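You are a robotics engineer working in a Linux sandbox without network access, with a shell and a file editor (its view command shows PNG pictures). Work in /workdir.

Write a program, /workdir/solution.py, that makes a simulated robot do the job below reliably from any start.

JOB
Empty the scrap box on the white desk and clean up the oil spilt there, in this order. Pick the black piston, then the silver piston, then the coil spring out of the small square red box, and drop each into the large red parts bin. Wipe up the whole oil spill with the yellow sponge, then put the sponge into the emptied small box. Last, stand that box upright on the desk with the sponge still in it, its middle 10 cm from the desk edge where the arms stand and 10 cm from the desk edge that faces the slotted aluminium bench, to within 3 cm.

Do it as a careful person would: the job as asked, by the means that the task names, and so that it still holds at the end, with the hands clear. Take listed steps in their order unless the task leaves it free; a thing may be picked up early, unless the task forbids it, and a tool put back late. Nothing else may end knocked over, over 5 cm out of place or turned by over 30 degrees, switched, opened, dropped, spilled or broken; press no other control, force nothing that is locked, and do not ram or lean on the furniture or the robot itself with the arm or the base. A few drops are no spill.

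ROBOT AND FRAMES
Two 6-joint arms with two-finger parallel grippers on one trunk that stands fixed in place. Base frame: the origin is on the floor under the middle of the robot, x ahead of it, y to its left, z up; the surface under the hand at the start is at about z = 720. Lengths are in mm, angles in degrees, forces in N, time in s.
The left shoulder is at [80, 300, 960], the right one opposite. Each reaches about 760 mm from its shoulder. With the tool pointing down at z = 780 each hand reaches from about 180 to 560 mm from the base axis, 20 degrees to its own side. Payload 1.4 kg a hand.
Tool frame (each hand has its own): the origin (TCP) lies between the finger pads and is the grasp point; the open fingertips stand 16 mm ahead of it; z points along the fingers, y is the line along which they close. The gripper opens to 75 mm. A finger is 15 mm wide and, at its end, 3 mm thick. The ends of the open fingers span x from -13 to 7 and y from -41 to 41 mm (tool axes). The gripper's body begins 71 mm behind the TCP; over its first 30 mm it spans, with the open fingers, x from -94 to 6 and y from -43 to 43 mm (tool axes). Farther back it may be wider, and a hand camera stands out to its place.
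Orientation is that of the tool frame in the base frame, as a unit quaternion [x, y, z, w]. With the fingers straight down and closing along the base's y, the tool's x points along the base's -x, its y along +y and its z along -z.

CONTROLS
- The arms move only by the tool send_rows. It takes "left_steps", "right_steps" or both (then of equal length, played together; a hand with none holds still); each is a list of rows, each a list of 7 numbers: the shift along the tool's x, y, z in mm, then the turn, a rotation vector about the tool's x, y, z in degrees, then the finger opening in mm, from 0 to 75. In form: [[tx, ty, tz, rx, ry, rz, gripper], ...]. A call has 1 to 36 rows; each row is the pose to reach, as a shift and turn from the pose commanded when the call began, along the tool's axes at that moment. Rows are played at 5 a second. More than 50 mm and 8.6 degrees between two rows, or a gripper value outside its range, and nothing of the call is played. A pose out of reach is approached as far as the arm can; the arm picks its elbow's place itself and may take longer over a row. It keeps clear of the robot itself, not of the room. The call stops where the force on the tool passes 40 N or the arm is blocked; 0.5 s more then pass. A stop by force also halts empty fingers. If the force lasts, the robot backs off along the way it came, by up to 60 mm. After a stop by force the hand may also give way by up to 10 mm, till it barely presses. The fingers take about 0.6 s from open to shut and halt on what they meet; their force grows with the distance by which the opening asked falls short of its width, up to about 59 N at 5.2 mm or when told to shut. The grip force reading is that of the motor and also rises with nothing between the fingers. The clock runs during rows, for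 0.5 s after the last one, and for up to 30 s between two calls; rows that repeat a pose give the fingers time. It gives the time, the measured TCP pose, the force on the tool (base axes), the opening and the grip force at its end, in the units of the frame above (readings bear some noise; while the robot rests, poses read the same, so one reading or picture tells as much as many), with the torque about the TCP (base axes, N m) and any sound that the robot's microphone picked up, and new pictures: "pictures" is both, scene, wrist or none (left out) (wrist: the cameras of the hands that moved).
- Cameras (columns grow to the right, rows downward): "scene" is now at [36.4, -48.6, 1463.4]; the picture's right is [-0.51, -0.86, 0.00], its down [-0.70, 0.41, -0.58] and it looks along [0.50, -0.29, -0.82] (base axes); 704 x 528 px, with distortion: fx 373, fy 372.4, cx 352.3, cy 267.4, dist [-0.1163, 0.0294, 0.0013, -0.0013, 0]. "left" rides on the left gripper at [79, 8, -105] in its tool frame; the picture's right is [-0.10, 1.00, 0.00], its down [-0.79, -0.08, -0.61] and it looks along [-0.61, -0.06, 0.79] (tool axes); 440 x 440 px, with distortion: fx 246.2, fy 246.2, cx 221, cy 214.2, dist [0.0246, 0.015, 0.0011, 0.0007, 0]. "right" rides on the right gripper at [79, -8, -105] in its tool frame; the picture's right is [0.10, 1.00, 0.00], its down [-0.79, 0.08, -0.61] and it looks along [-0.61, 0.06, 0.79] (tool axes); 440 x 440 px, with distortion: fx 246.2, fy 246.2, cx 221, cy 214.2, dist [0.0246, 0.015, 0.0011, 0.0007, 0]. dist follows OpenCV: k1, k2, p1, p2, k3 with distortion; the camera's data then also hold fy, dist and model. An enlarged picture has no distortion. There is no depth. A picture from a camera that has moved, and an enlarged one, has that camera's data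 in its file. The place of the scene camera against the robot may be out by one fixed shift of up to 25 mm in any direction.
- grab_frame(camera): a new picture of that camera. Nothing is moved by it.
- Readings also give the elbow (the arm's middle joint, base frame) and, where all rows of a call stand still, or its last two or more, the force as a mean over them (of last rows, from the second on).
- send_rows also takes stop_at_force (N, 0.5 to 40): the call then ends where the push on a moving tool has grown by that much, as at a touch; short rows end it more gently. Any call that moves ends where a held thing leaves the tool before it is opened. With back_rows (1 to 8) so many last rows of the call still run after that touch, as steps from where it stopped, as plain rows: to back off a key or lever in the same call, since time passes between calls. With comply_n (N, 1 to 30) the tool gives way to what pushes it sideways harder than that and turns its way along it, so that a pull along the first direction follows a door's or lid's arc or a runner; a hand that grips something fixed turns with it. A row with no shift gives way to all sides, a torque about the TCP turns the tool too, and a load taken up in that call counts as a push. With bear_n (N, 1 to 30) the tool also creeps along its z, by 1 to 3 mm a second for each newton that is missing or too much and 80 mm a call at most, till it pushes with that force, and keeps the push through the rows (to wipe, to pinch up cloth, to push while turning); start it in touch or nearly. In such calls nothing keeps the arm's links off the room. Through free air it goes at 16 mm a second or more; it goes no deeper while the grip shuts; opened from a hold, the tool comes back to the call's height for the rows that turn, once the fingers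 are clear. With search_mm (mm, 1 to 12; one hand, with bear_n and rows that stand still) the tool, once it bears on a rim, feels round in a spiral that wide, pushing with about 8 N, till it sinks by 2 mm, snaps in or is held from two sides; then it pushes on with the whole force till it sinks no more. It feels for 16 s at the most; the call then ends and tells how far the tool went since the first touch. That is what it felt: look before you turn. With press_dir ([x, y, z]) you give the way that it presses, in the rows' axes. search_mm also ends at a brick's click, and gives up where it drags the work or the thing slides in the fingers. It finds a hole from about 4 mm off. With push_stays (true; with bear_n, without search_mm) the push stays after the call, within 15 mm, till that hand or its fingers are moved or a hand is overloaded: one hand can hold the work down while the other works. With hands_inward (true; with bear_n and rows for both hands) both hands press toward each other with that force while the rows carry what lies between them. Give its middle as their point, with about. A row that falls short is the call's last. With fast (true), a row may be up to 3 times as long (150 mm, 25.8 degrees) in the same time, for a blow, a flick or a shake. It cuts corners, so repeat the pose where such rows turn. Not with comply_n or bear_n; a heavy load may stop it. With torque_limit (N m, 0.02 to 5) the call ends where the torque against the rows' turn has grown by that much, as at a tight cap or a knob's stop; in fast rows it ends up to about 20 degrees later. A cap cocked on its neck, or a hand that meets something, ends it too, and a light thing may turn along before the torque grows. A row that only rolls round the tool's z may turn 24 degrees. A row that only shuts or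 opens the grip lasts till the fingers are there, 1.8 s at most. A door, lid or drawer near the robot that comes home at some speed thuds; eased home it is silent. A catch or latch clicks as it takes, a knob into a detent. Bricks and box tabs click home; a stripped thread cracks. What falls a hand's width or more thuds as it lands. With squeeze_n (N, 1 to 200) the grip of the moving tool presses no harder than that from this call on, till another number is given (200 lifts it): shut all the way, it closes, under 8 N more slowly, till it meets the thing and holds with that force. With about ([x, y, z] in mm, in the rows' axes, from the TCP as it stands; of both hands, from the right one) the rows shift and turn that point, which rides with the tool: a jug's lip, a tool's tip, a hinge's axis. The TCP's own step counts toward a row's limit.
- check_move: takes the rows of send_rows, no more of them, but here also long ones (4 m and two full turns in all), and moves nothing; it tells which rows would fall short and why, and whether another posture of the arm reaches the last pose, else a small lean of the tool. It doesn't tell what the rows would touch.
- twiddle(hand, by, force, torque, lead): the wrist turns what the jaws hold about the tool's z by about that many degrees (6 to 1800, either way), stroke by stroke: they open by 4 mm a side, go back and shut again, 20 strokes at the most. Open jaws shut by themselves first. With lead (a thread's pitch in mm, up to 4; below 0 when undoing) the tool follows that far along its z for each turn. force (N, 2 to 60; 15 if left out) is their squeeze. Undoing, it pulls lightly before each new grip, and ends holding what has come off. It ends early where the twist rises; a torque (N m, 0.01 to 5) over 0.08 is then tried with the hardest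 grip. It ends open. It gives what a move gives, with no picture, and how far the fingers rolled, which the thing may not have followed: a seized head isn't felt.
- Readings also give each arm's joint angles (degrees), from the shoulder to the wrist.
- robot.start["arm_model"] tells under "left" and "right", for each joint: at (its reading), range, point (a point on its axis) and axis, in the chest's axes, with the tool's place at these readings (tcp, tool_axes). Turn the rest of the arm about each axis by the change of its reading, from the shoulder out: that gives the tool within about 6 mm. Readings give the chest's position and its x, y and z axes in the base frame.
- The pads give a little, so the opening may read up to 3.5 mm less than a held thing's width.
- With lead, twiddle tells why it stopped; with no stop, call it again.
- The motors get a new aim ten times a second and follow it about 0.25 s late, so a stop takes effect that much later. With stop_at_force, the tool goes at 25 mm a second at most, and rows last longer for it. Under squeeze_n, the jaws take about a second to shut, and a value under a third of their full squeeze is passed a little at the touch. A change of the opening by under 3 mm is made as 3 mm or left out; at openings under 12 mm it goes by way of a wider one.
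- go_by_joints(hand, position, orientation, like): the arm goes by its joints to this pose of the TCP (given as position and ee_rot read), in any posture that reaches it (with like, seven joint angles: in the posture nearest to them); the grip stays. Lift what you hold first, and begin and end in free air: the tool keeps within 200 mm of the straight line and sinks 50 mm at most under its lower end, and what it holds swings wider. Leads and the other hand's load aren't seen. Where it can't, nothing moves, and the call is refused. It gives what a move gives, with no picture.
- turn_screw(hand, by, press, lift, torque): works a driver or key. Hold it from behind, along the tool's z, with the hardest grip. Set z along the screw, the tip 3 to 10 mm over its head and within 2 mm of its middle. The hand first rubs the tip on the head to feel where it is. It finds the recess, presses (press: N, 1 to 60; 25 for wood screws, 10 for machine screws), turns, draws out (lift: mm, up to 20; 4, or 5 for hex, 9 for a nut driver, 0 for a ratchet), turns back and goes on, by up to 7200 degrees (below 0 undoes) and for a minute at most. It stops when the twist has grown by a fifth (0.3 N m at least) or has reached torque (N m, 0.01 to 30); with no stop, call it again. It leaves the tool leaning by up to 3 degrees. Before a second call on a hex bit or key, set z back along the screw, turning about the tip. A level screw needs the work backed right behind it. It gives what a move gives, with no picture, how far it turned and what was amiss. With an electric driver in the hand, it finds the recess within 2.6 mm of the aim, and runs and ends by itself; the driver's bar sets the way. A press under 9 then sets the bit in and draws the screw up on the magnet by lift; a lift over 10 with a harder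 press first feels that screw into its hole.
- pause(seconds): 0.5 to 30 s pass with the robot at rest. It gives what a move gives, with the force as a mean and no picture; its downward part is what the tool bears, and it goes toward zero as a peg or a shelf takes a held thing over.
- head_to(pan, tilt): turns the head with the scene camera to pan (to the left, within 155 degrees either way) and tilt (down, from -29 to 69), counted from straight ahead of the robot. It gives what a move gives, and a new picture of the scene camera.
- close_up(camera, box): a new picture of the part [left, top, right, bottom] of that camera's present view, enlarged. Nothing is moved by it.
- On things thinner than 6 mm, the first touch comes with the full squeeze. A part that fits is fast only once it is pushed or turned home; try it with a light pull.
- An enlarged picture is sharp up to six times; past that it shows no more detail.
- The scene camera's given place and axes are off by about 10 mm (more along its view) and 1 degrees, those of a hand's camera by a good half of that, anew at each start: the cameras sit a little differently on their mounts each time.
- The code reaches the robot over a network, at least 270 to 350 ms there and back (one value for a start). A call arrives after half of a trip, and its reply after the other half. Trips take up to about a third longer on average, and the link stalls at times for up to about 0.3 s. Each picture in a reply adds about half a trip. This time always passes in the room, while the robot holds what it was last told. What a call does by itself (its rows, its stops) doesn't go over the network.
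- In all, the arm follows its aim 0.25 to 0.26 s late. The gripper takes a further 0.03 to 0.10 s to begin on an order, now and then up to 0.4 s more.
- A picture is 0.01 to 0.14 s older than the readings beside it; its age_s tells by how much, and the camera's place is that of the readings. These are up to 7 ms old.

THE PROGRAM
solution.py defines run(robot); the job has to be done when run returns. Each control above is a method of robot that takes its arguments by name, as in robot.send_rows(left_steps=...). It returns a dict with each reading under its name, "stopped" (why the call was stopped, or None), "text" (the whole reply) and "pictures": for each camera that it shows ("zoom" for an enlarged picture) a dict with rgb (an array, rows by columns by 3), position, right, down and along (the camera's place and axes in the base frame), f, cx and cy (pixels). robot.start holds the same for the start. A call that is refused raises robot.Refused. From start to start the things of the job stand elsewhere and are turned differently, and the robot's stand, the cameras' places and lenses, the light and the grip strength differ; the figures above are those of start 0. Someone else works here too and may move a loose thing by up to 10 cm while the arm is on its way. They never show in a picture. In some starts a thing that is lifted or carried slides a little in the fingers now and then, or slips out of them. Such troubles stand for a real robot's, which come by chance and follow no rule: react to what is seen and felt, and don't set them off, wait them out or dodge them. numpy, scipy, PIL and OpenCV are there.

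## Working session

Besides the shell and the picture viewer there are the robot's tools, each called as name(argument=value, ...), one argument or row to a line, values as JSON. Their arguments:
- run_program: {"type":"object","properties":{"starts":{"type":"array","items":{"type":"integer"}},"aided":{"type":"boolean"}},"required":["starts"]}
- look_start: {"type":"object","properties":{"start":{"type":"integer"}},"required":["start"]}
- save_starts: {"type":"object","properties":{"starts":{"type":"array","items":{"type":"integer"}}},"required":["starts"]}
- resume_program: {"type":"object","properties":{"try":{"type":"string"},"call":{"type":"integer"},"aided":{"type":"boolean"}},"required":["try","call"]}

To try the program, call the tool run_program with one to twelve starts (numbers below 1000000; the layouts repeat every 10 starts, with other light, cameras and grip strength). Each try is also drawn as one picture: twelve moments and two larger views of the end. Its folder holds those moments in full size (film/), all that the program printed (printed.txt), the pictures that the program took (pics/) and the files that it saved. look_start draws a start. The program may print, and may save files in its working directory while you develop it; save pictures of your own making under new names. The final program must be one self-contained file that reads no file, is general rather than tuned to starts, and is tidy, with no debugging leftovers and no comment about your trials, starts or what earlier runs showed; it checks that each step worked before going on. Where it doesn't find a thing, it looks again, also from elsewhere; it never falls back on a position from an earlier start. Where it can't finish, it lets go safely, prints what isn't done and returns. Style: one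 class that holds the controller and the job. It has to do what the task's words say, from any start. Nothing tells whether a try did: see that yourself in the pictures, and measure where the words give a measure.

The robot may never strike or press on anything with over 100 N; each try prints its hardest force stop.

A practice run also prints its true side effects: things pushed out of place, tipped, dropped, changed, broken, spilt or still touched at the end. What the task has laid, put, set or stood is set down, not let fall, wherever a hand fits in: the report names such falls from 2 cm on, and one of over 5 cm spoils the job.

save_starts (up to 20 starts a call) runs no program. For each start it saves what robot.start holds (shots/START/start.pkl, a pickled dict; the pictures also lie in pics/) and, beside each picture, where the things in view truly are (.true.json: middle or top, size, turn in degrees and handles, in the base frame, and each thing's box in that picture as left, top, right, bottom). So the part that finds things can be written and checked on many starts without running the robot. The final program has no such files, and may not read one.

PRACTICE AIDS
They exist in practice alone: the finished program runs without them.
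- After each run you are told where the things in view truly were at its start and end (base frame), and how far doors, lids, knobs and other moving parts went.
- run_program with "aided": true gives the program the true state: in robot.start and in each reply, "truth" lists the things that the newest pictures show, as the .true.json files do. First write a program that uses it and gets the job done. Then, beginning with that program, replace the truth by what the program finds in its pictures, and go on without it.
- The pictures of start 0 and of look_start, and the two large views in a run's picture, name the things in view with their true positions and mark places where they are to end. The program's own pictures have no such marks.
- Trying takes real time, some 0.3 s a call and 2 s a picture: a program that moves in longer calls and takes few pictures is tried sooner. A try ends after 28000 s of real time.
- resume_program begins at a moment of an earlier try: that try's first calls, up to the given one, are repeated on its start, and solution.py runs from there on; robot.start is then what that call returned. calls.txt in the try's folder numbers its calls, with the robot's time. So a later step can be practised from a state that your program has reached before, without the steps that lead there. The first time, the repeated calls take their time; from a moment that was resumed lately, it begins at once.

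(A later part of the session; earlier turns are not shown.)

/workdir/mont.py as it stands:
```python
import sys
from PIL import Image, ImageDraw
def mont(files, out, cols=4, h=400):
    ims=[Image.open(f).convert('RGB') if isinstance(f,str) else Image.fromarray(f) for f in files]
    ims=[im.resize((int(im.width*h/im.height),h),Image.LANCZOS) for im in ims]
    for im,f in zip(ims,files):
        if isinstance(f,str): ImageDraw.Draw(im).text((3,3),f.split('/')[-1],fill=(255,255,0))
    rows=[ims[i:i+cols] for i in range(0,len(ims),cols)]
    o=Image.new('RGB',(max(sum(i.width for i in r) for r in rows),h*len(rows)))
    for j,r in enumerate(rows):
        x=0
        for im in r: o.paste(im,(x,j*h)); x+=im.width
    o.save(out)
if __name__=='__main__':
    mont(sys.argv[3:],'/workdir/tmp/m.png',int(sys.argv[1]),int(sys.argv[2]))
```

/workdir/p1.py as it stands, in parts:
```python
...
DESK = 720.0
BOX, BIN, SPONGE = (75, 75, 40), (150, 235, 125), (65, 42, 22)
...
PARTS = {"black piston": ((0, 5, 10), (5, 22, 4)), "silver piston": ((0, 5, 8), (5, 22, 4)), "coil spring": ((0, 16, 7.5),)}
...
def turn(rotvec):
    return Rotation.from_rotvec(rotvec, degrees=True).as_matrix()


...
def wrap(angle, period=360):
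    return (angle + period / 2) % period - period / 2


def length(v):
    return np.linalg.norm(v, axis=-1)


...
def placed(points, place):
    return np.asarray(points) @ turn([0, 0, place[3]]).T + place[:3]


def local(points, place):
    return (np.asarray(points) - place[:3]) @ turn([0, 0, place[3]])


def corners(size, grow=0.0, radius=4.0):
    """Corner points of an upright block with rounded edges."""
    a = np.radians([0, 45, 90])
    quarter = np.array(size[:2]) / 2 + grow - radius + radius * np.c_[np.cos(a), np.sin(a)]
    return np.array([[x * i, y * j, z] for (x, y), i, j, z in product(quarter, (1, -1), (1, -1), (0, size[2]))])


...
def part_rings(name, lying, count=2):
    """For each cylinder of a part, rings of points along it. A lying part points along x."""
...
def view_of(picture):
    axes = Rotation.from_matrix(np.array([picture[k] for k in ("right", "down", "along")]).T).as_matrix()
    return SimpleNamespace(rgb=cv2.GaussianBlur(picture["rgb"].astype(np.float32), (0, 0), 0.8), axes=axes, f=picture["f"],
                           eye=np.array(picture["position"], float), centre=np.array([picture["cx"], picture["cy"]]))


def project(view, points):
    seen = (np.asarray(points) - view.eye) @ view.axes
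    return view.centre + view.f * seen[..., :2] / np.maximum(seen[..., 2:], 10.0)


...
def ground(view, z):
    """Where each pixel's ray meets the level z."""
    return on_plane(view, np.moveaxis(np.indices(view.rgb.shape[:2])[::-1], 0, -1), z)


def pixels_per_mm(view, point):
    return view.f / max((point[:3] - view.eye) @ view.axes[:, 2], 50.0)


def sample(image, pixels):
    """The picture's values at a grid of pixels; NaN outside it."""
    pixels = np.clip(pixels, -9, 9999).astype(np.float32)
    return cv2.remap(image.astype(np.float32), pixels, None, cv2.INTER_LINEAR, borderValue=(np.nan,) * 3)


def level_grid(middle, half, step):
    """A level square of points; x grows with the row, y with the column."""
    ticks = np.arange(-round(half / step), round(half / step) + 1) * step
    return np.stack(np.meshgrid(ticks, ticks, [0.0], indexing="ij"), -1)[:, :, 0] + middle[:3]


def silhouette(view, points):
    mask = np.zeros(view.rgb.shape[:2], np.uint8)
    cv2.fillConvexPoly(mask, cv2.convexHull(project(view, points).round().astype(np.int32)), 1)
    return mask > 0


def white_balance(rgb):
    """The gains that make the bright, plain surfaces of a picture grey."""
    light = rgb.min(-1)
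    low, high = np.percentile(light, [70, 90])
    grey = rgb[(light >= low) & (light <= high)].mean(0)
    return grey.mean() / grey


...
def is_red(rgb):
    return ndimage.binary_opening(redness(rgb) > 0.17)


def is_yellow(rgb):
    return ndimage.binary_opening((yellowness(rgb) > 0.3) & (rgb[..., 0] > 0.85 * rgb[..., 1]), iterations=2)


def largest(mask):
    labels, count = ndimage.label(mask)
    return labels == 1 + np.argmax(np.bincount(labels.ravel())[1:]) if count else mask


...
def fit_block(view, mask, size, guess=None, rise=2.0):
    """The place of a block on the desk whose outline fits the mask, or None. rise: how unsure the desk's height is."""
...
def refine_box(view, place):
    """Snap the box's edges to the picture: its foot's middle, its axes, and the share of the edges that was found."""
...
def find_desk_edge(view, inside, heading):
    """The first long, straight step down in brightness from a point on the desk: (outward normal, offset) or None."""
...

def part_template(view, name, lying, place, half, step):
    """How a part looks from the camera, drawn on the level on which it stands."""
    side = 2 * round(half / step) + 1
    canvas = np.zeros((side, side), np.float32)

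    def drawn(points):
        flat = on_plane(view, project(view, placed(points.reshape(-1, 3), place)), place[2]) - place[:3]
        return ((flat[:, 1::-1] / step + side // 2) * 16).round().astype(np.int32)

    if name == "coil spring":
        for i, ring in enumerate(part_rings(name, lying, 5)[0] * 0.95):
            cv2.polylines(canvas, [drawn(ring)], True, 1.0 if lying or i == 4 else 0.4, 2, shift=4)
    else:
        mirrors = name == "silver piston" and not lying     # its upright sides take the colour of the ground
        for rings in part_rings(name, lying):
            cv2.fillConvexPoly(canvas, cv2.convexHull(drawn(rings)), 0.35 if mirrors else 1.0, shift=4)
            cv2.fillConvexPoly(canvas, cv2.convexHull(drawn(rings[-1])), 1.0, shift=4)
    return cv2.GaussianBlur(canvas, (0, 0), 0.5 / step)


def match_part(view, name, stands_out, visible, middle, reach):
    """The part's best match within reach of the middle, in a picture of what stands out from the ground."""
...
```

View /workdir/tmp/m.png

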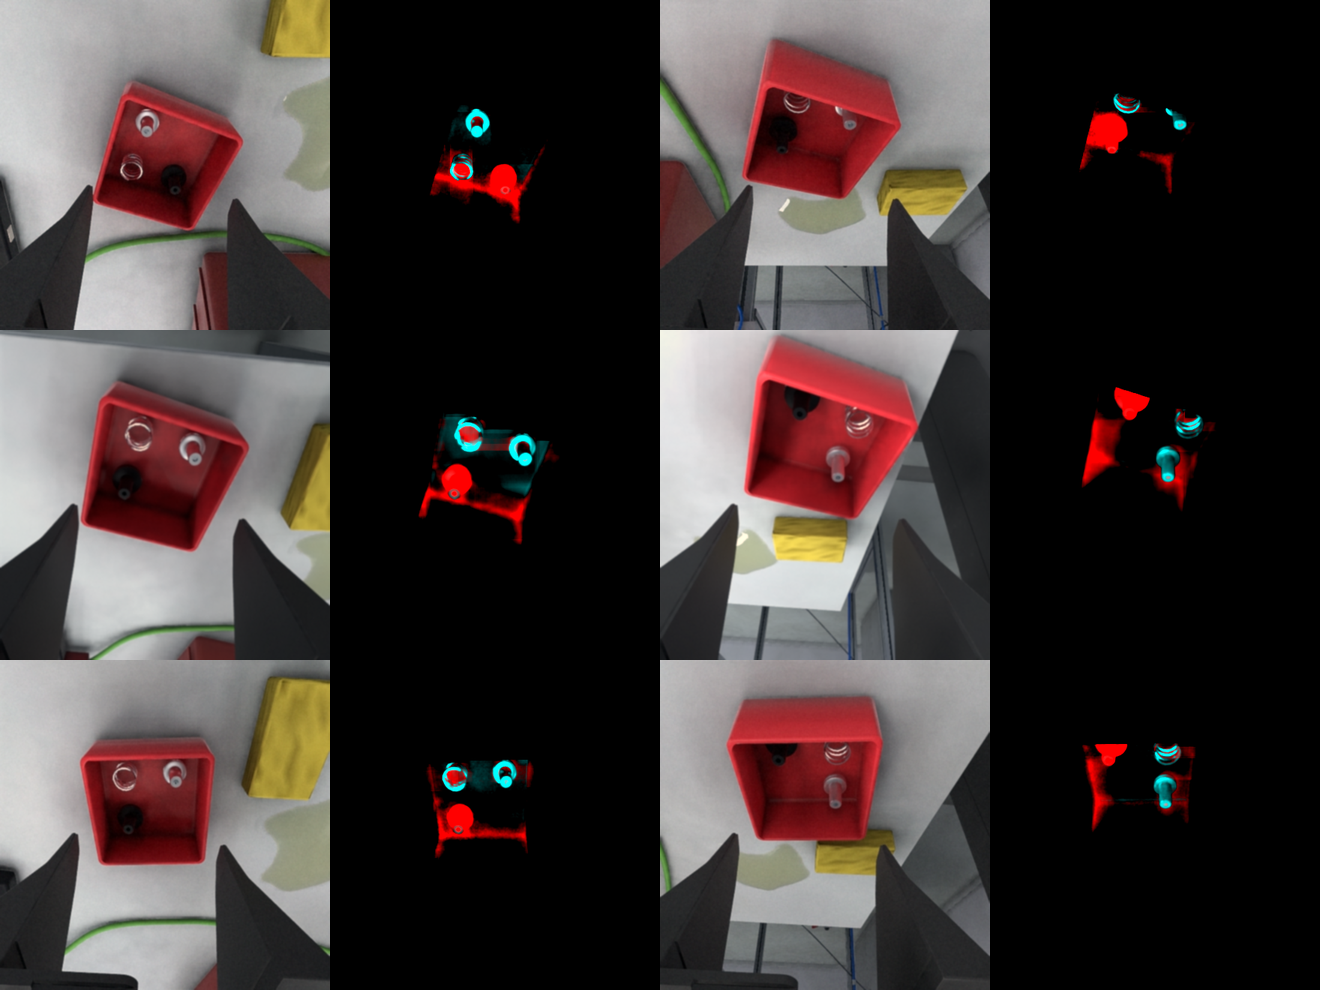

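```bash
cd /workdir; cat > tmp/an5.py <<'EOF'
import sys; sys.path.insert(0,'/workdir')
from p1 import *
import pickle,time
from mont import mont
D=[]
for st,eye in ((0,[83.7,-11.6,-102.9]),(1,[70.2,-8,-91.2]),(5,[78.1,-4.3,-105.8])):
    L=pickle.load(open(f'runs/004_start{st}/log.pkl','rb'))
    T=[t for t in L[0]['truth'] if t['name']=='reject box'][0]; B=np.array([*T['centre'][:2],720,T['yaw']])
    gain=white_balance(view_of(L[0]['pictures']['right']).rgb); V=[]
    for o in L:
        if 'right_position' in o: pose=(np.array(o['right_position']),Rotation.from_quat(o['right_ee_rot']).as_matrix())
        if 'zoom' in o.get('pictures',{}): V.append((view_of(o['pictures']['zoom']),pose))
    for k,(v,(p,R)) in enumerate(V[2:]):
        if k not in (0,1,9,10,11,12,13,15,16,17,18,19,20,21): continue
        v.eye+=R@(np.array(eye)-[79.4,-7.5,-104.5]); v.rgb*=gain
        pl=fit_block(v,is_red(v.rgb)&(length(ground(v,740)[...,:2]-B[:2])<80),BOX,rise=8); pl[3]=B[3]+wrap(pl[3]-B[3],90)
        at,Rb,good=refine_box(v,pl)
        dR=turn([0,0,T['yaw']])@Rb.T
        v.eye=B[:3]+dR@(v.eye-at); v.axes=dR@v.axes; D.append((st,k,v,B))
pickle.dump(D,open('tmp/boxviews.pkl','wb'))
ims=[]
for st,k,v,B in D:
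    if k in (1,16):
      for P in ([-16.3,-16.3,14],[17,17,14],[-16,17,12]):
        c=project(v,placed(P,B)); g=level_grid(np.r_[c[::-1],0],50,.4)[...,1::-1]
        im=np.nan_to_num(sample(v.rgb,g)); ims.append((255*(im/255).clip(0,1)**.6).astype('u1'))
      vis=silhouette(v,placed(corners((68,68,0))+[0,0,39],B)); pm=silhouette(v,placed(part_rings('black piston',0)[0].reshape(-1,3)*.9+[-16.3,-16.3,4],B))
      pm2=ndimage.binary_dilation(silhouette(v,placed(part_rings('black piston',0).reshape(-1,3)+[-16.3,-16.3,4],B)),iterations=4)
      o=v.rgb[vis&~pm2]; print(st,k,'piston',np.percentile(v.rgb[pm],[20,50,90],axis=0).round()[:,:2].tolist(),'shadow',o[o[:,0]<np.percentile(o[:,0],2)].mean(0).round(),'R75',np.percentile(o[:,0],75).round())
mont(ims,'tmp/m.png',6,250)
EOF
python3 tmp/an5.py
```

```text
0 1 piston [[9.0, 2.0], [14.0, 4.0], [21.0, 14.0]] shadow [30.  2.  2.] R75 124.0
0 16 piston [[13.0, 4.0], [20.0, 14.0], [29.0, 26.0]] shadow [39.  2.  4.] R75 115.0
1 1 piston [[8.0, 2.0], [14.0, 5.0], [22.0, 18.0]] shadow [27.  1.  2.] R75 108.0
1 16 piston [[9.0, 3.0], [15.0, 6.0], [23.0, 19.0]] shadow [29.  1.  2.] R75 130.0
5 1 piston [[7.0, 2.0], [12.0, 4.0], [21.0, 10.0]] shadow [24.  1.  2.] R75 111.0
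5 16 piston [[11.0, 3.0], [15.0, 6.0], [24.0, 21.0]] shadow [25.  1.  2.] R75 121.0
```

View /workdir/tmp/m.png

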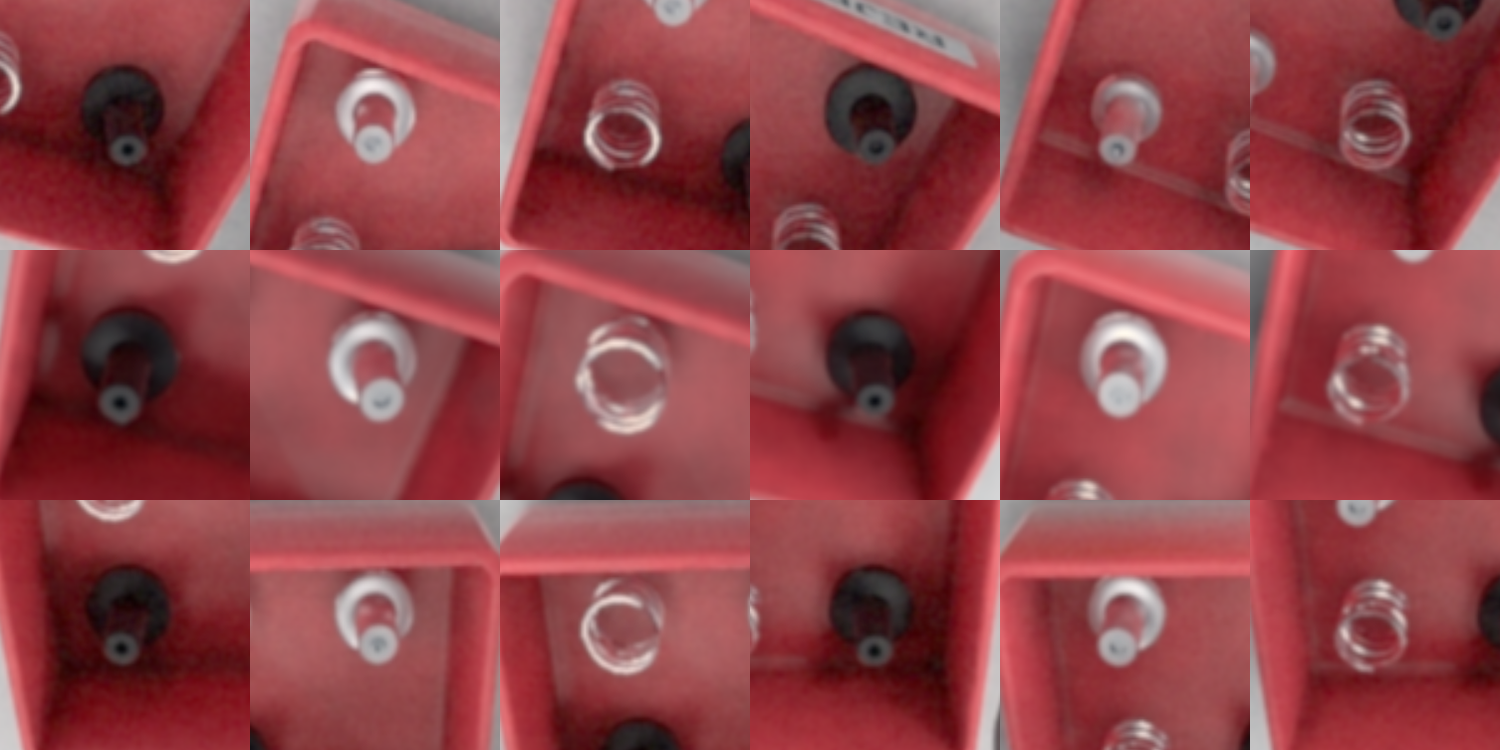

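```bash
cd /workdir; python3 - <<'EOF'
s=open('p1.py').read()
s=s.replace('''        for i, ring in enumerate(part_rings(name, lying, 5)[0] * 0.95):
            cv2.polylines(canvas, [drawn(ring)], True, 1.0 if lying or i == 4 else 0.4, 2, shift=4)
''','''        rings = part_rings(name, lying, 11)[0]
        for i, ring in enumerate(rings * 0.93 + rings.mean((0, 1)) * 0.07):
            cv2.polylines(canvas, [drawn(ring)], True, 1.0 if lying or i > 8 else 0.6, 1, shift=4)
''')
s=s.replace('''def part_template(''','''def without_details(image, size):
    """The picture without its bright details that are under this many pixels wide."""
    shape = cv2.MORPH_ELLIPSE if size < 25 else cv2.MORPH_RECT
    return cv2.morphologyEx(image.astype(np.float32), cv2.MORPH_OPEN, cv2.getStructuringElement(shape, (int(size) | 1,) * 2))


def against_red(view, name, visible, scale):
    """How much each pixel looks like the part, and not like the inside of the red box."""
    red, green = view.rgb[..., 0], view.rgb[..., 1]
    level = np.percentile(red[visible], 75)
    if name == "black piston":
        return (2 - (red - green) / (0.11 * level)).clip(0, 1) * (red < 0.55 * level)
    green = np.where(visible, green, 255)
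    if name == "silver piston":
        pale = without_details(green, 1.8 * scale) - without_details(green, 24 * scale)
        return (2 * pale / level - 0.2).clip(0, 1)
    return (3.5 * (green - without_details(green, 3 * scale)) / level - 0.1).clip(0, 1)


def part_template(''')
open('p1.py','w').write(s)
EOF
cat > tmp/an6.py <<'EOF'
import sys; sys.path.insert(0,'/workdir')
from p1 import *
import pickle
np.set_printoptions(suppress=True,precision=2,linewidth=220)
D=pickle.load(open('tmp/boxviews.pkl','rb'))
for n,P in zip(PARTS,([-16.3,-16.5],[17,17.1],[-16,17.1])):
    E=[]
    for st,k,v,B in D:
        vis=silhouette(v,placed(corners((67,67,0))+[0,0,39],B)); f=against_red(v,n,vis,pixels_per_mm(v,B))
        m=match_part(v,n,f,vis,B[:3]+[0,0,4],38)
        pm=ndimage.binary_dilation(silhouette(v,placed(part_rings(n,0).reshape(-1,3)+[*P,4],B)),iterations=5)
        m2=match_part(v,n,f*~pm,vis,B[:3]+[0,0,4],38)
        e=length(local(m.place[:3],B)[:2]-P); E.append((e,m.score,m2.score))
        if e>1.3 or m.lying: print('  ',st,k,round(e,1),m.lying,round(m.score,2))
    print(n,np.percentile(E,[0,10,50,90,100],axis=0).T.round(2).tolist())
EOF
python3 tmp/an6.py
cat > tmp/an7.py <<'EOF'
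import sys; sys.path.insert(0,'/workdir')
from p1 import *
import pickle,json,time,glob
np.set_printoptions(suppress=True,precision=0,linewidth=220,formatter={'float':lambda v:'%4.0f'%v})
from mont import mont
ims=[]
for i in sorted(int(x.split('/')[1]) for x in glob.glob('shots/*')):
    d=pickle.load(open(f'shots/{i}/start.pkl','rb')); pic=dict(d['pictures']['scene'])
    K=np.array([[pic['f'],0,pic['cx']],[0,pic['fy'],pic['cy']],[0,0,1]]); pic['rgb']=cv2.undistort(pic['rgb'],K,pic['dist'])
    T={}
    for c in ['scene','right']:
        for t in json.load(open(f'shots/{i}/pics/000_{c}.true.json'))['things']: T[t['name']]=t
    v=view_of(pic); g=ground(v,DESK+20); area=(g[...,0]>180)&(g[...,0]<1050)&(g[...,1]>-560)&(g[...,1]<170)
    v.rgb*=white_balance(v.rgb[area]); red=is_red(v.rgb)&area
    bn=fit_block(v,largest(red),BIN,rise=5); 
    box=fit_block(v,largest(red&~silhouette(v,placed(corners(BIN,8),bn))),BOX,rise=1)
    sp=fit_block(v,largest(is_yellow(v.rgb)&area),SPONGE,rise=1)
    e1=find_desk_edge(v,box,180); foot=box[:2]+e1[0]*(e1[1]-e1[0]@box[:2]-110); e2=find_desk_edge(v,foot,90)
    c=np.linalg.solve([e1[0],e2[0]],[e1[1],e2[1]])
    tb=T['parts bin'];tx=T['reject box']
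    print('%2d'%i,'bin',bn[:3]-[*tb['centre'][:2],720],'%3.0f'%wrap(bn[3]-tb['yaw'],90),'box',box[:2]-tx['centre'][:2],'%3.0f'%wrap(box[3]-tx['yaw'],90),'sp',None if sp is None else np.r_[sp[:2]-T['sponge']['centre'][:2],wrap(sp[3],180)],'corner',c-(np.array(T['white desk']['top'][:2])+[-260,190]),np.degrees([e1[0][1],e2[0][0]]))
    if i in (0,2,4,5,8,9):
        im=v.rgb.clip(0,255).astype('u1').copy(); m=project(v,bn[:3]+[0,0,60]).astype(int); im=cv2.resize(im,None,fx=2,fy=2,interpolation=cv2.INTER_CUBIC)
        cv2.polylines(im,[cv2.convexHull((project(v,placed(corners(BIN),bn))*2+.5).astype('i4'))],True,(0,255,0)); ims.append(im[m[1]*2-170:m[1]*2+170,m[0]*2-170:m[0]*2+170])
mont(ims,'tmp/m.png',6,280)
EOF
python3 tmp/an7.py
```

```text
   0 9 1.4 False 0.94
   0 12 1.5 False 0.96
   0 17 4.4 True 0.93
   1 20 1.4 False 0.97
   5 11 1.3 False 0.96
   5 12 5.1 True 0.87
black piston [[0.09, 0.37, 0.67, 1.35, 5.11], [0.87, 0.92, 0.94, 0.96, 0.97], [0.0, 0.0, 0.2, 0.46, 0.52]]
   5 12 1.5 False 0.9
silver piston [[0.21, 0.21, 0.37, 0.79, 1.49], [0.78, 0.87, 0.94, 0.97, 0.97], [0.63, 0.66, 0.75, 0.83, 0.86]]
   0 18 34.8 False 0.76
   0 20 33.9 False 0.82
   1 12 2.2 False 0.68
   5 9 4.3 True 0.81
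   5 12 0.8 True 0.76
   5 18 33.3 False 0.77
   5 20 32.2 False 0.71
coil spring [[0.11, 0.2, 0.4, 4.07, 34.78], [0.61, 0.65, 0.75, 0.82, 0.85], [0.39, 0.46, 0.6, 0.73, 0.82]]
 0 bin [   4   12  -28]   1 box [ -14   15]  -3 sp [ -15   15    1] corner [ -14    5] [  -0    0]
 1 bin [  30    2  -16]   0 box [  17    7]  -5 sp [  15    8    1] corner [  14   -2] [  -0    0]
 2 bin [  13  -16    3]   1 box [   4  -19]   1 sp [   0  -16    2] corner [   0 -220] [   0   -7]
 3 bin [  -3   -8  -18]  -1 box [ -26   -1]  -2 sp [ -27    2    2] corner [ -25 -205] [   1   -8]
 4 bin [   7  -23   -4]  -1 box [  -8  -22]  -1 sp [ -11  -20    4] corner [ -10 -224] [   0   -7]
 5 bin [  -0  -11  -35]   0 box [ -25   -4]   1 sp [ -28   -2    1] corner [ -25 -211] [  -0   -9]
 6 bin [  14  -11  -30]   0 box [ -12   -1]   3 sp [ -13   -1    2] corner [ -10 -209] [   0   -9]
 7 bin [   7  -13   -5]  -1 box [  -7  -11]  -1 sp [  -7   -7    1] corner [  -5 -211] [   1   -7]
 8 bin [  46   -5  -35]   1 box [  16   -5]  -5 sp [  12   -6    2] corner [   6  -17] [  -2   -1]
 9 bin [  41   -7  -24]  -0 box [  14   -1]  -1 sp [  14    0    2] corner [  14 -207] [   0   -8]
10 bin [  13   -8  -34]  -1 box [ -14    1]  -2 sp [ -16    3    2] corner [ -15 -201] [   0   -7]
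11 bin [  23   24   -4]  -0 box [  14   26]  -2 sp [  12   28    3] corner [  13   24] [   0    0]
12 bin [  34  -13   -3]   1 box [  22  -15]   2 sp [  18  -13    3] corner [  19 -220] [   0   -8]Traceback (most recent call last):
  File "/workdir/tmp/an7.py", line 18, in <module>
    e1=find_desk_edge(v,box,180); foot=box[:2]+e1[0]*(e1[1]-e1[0]@box[:2]-110); e2=find_desk_edge(v,foot,90)
  File "/workdir/p1.py", line 315, in find_desk_edge
    grid = placed(np.stack(np.meshgrid(out, along, [0.0], indexing="ij"), -1)[:, :, 0], [*inside[:2], DESK, angle])
                                                                                          ~~~~~~^^^^
TypeError: 'NoneType' object is not subscriptable
```

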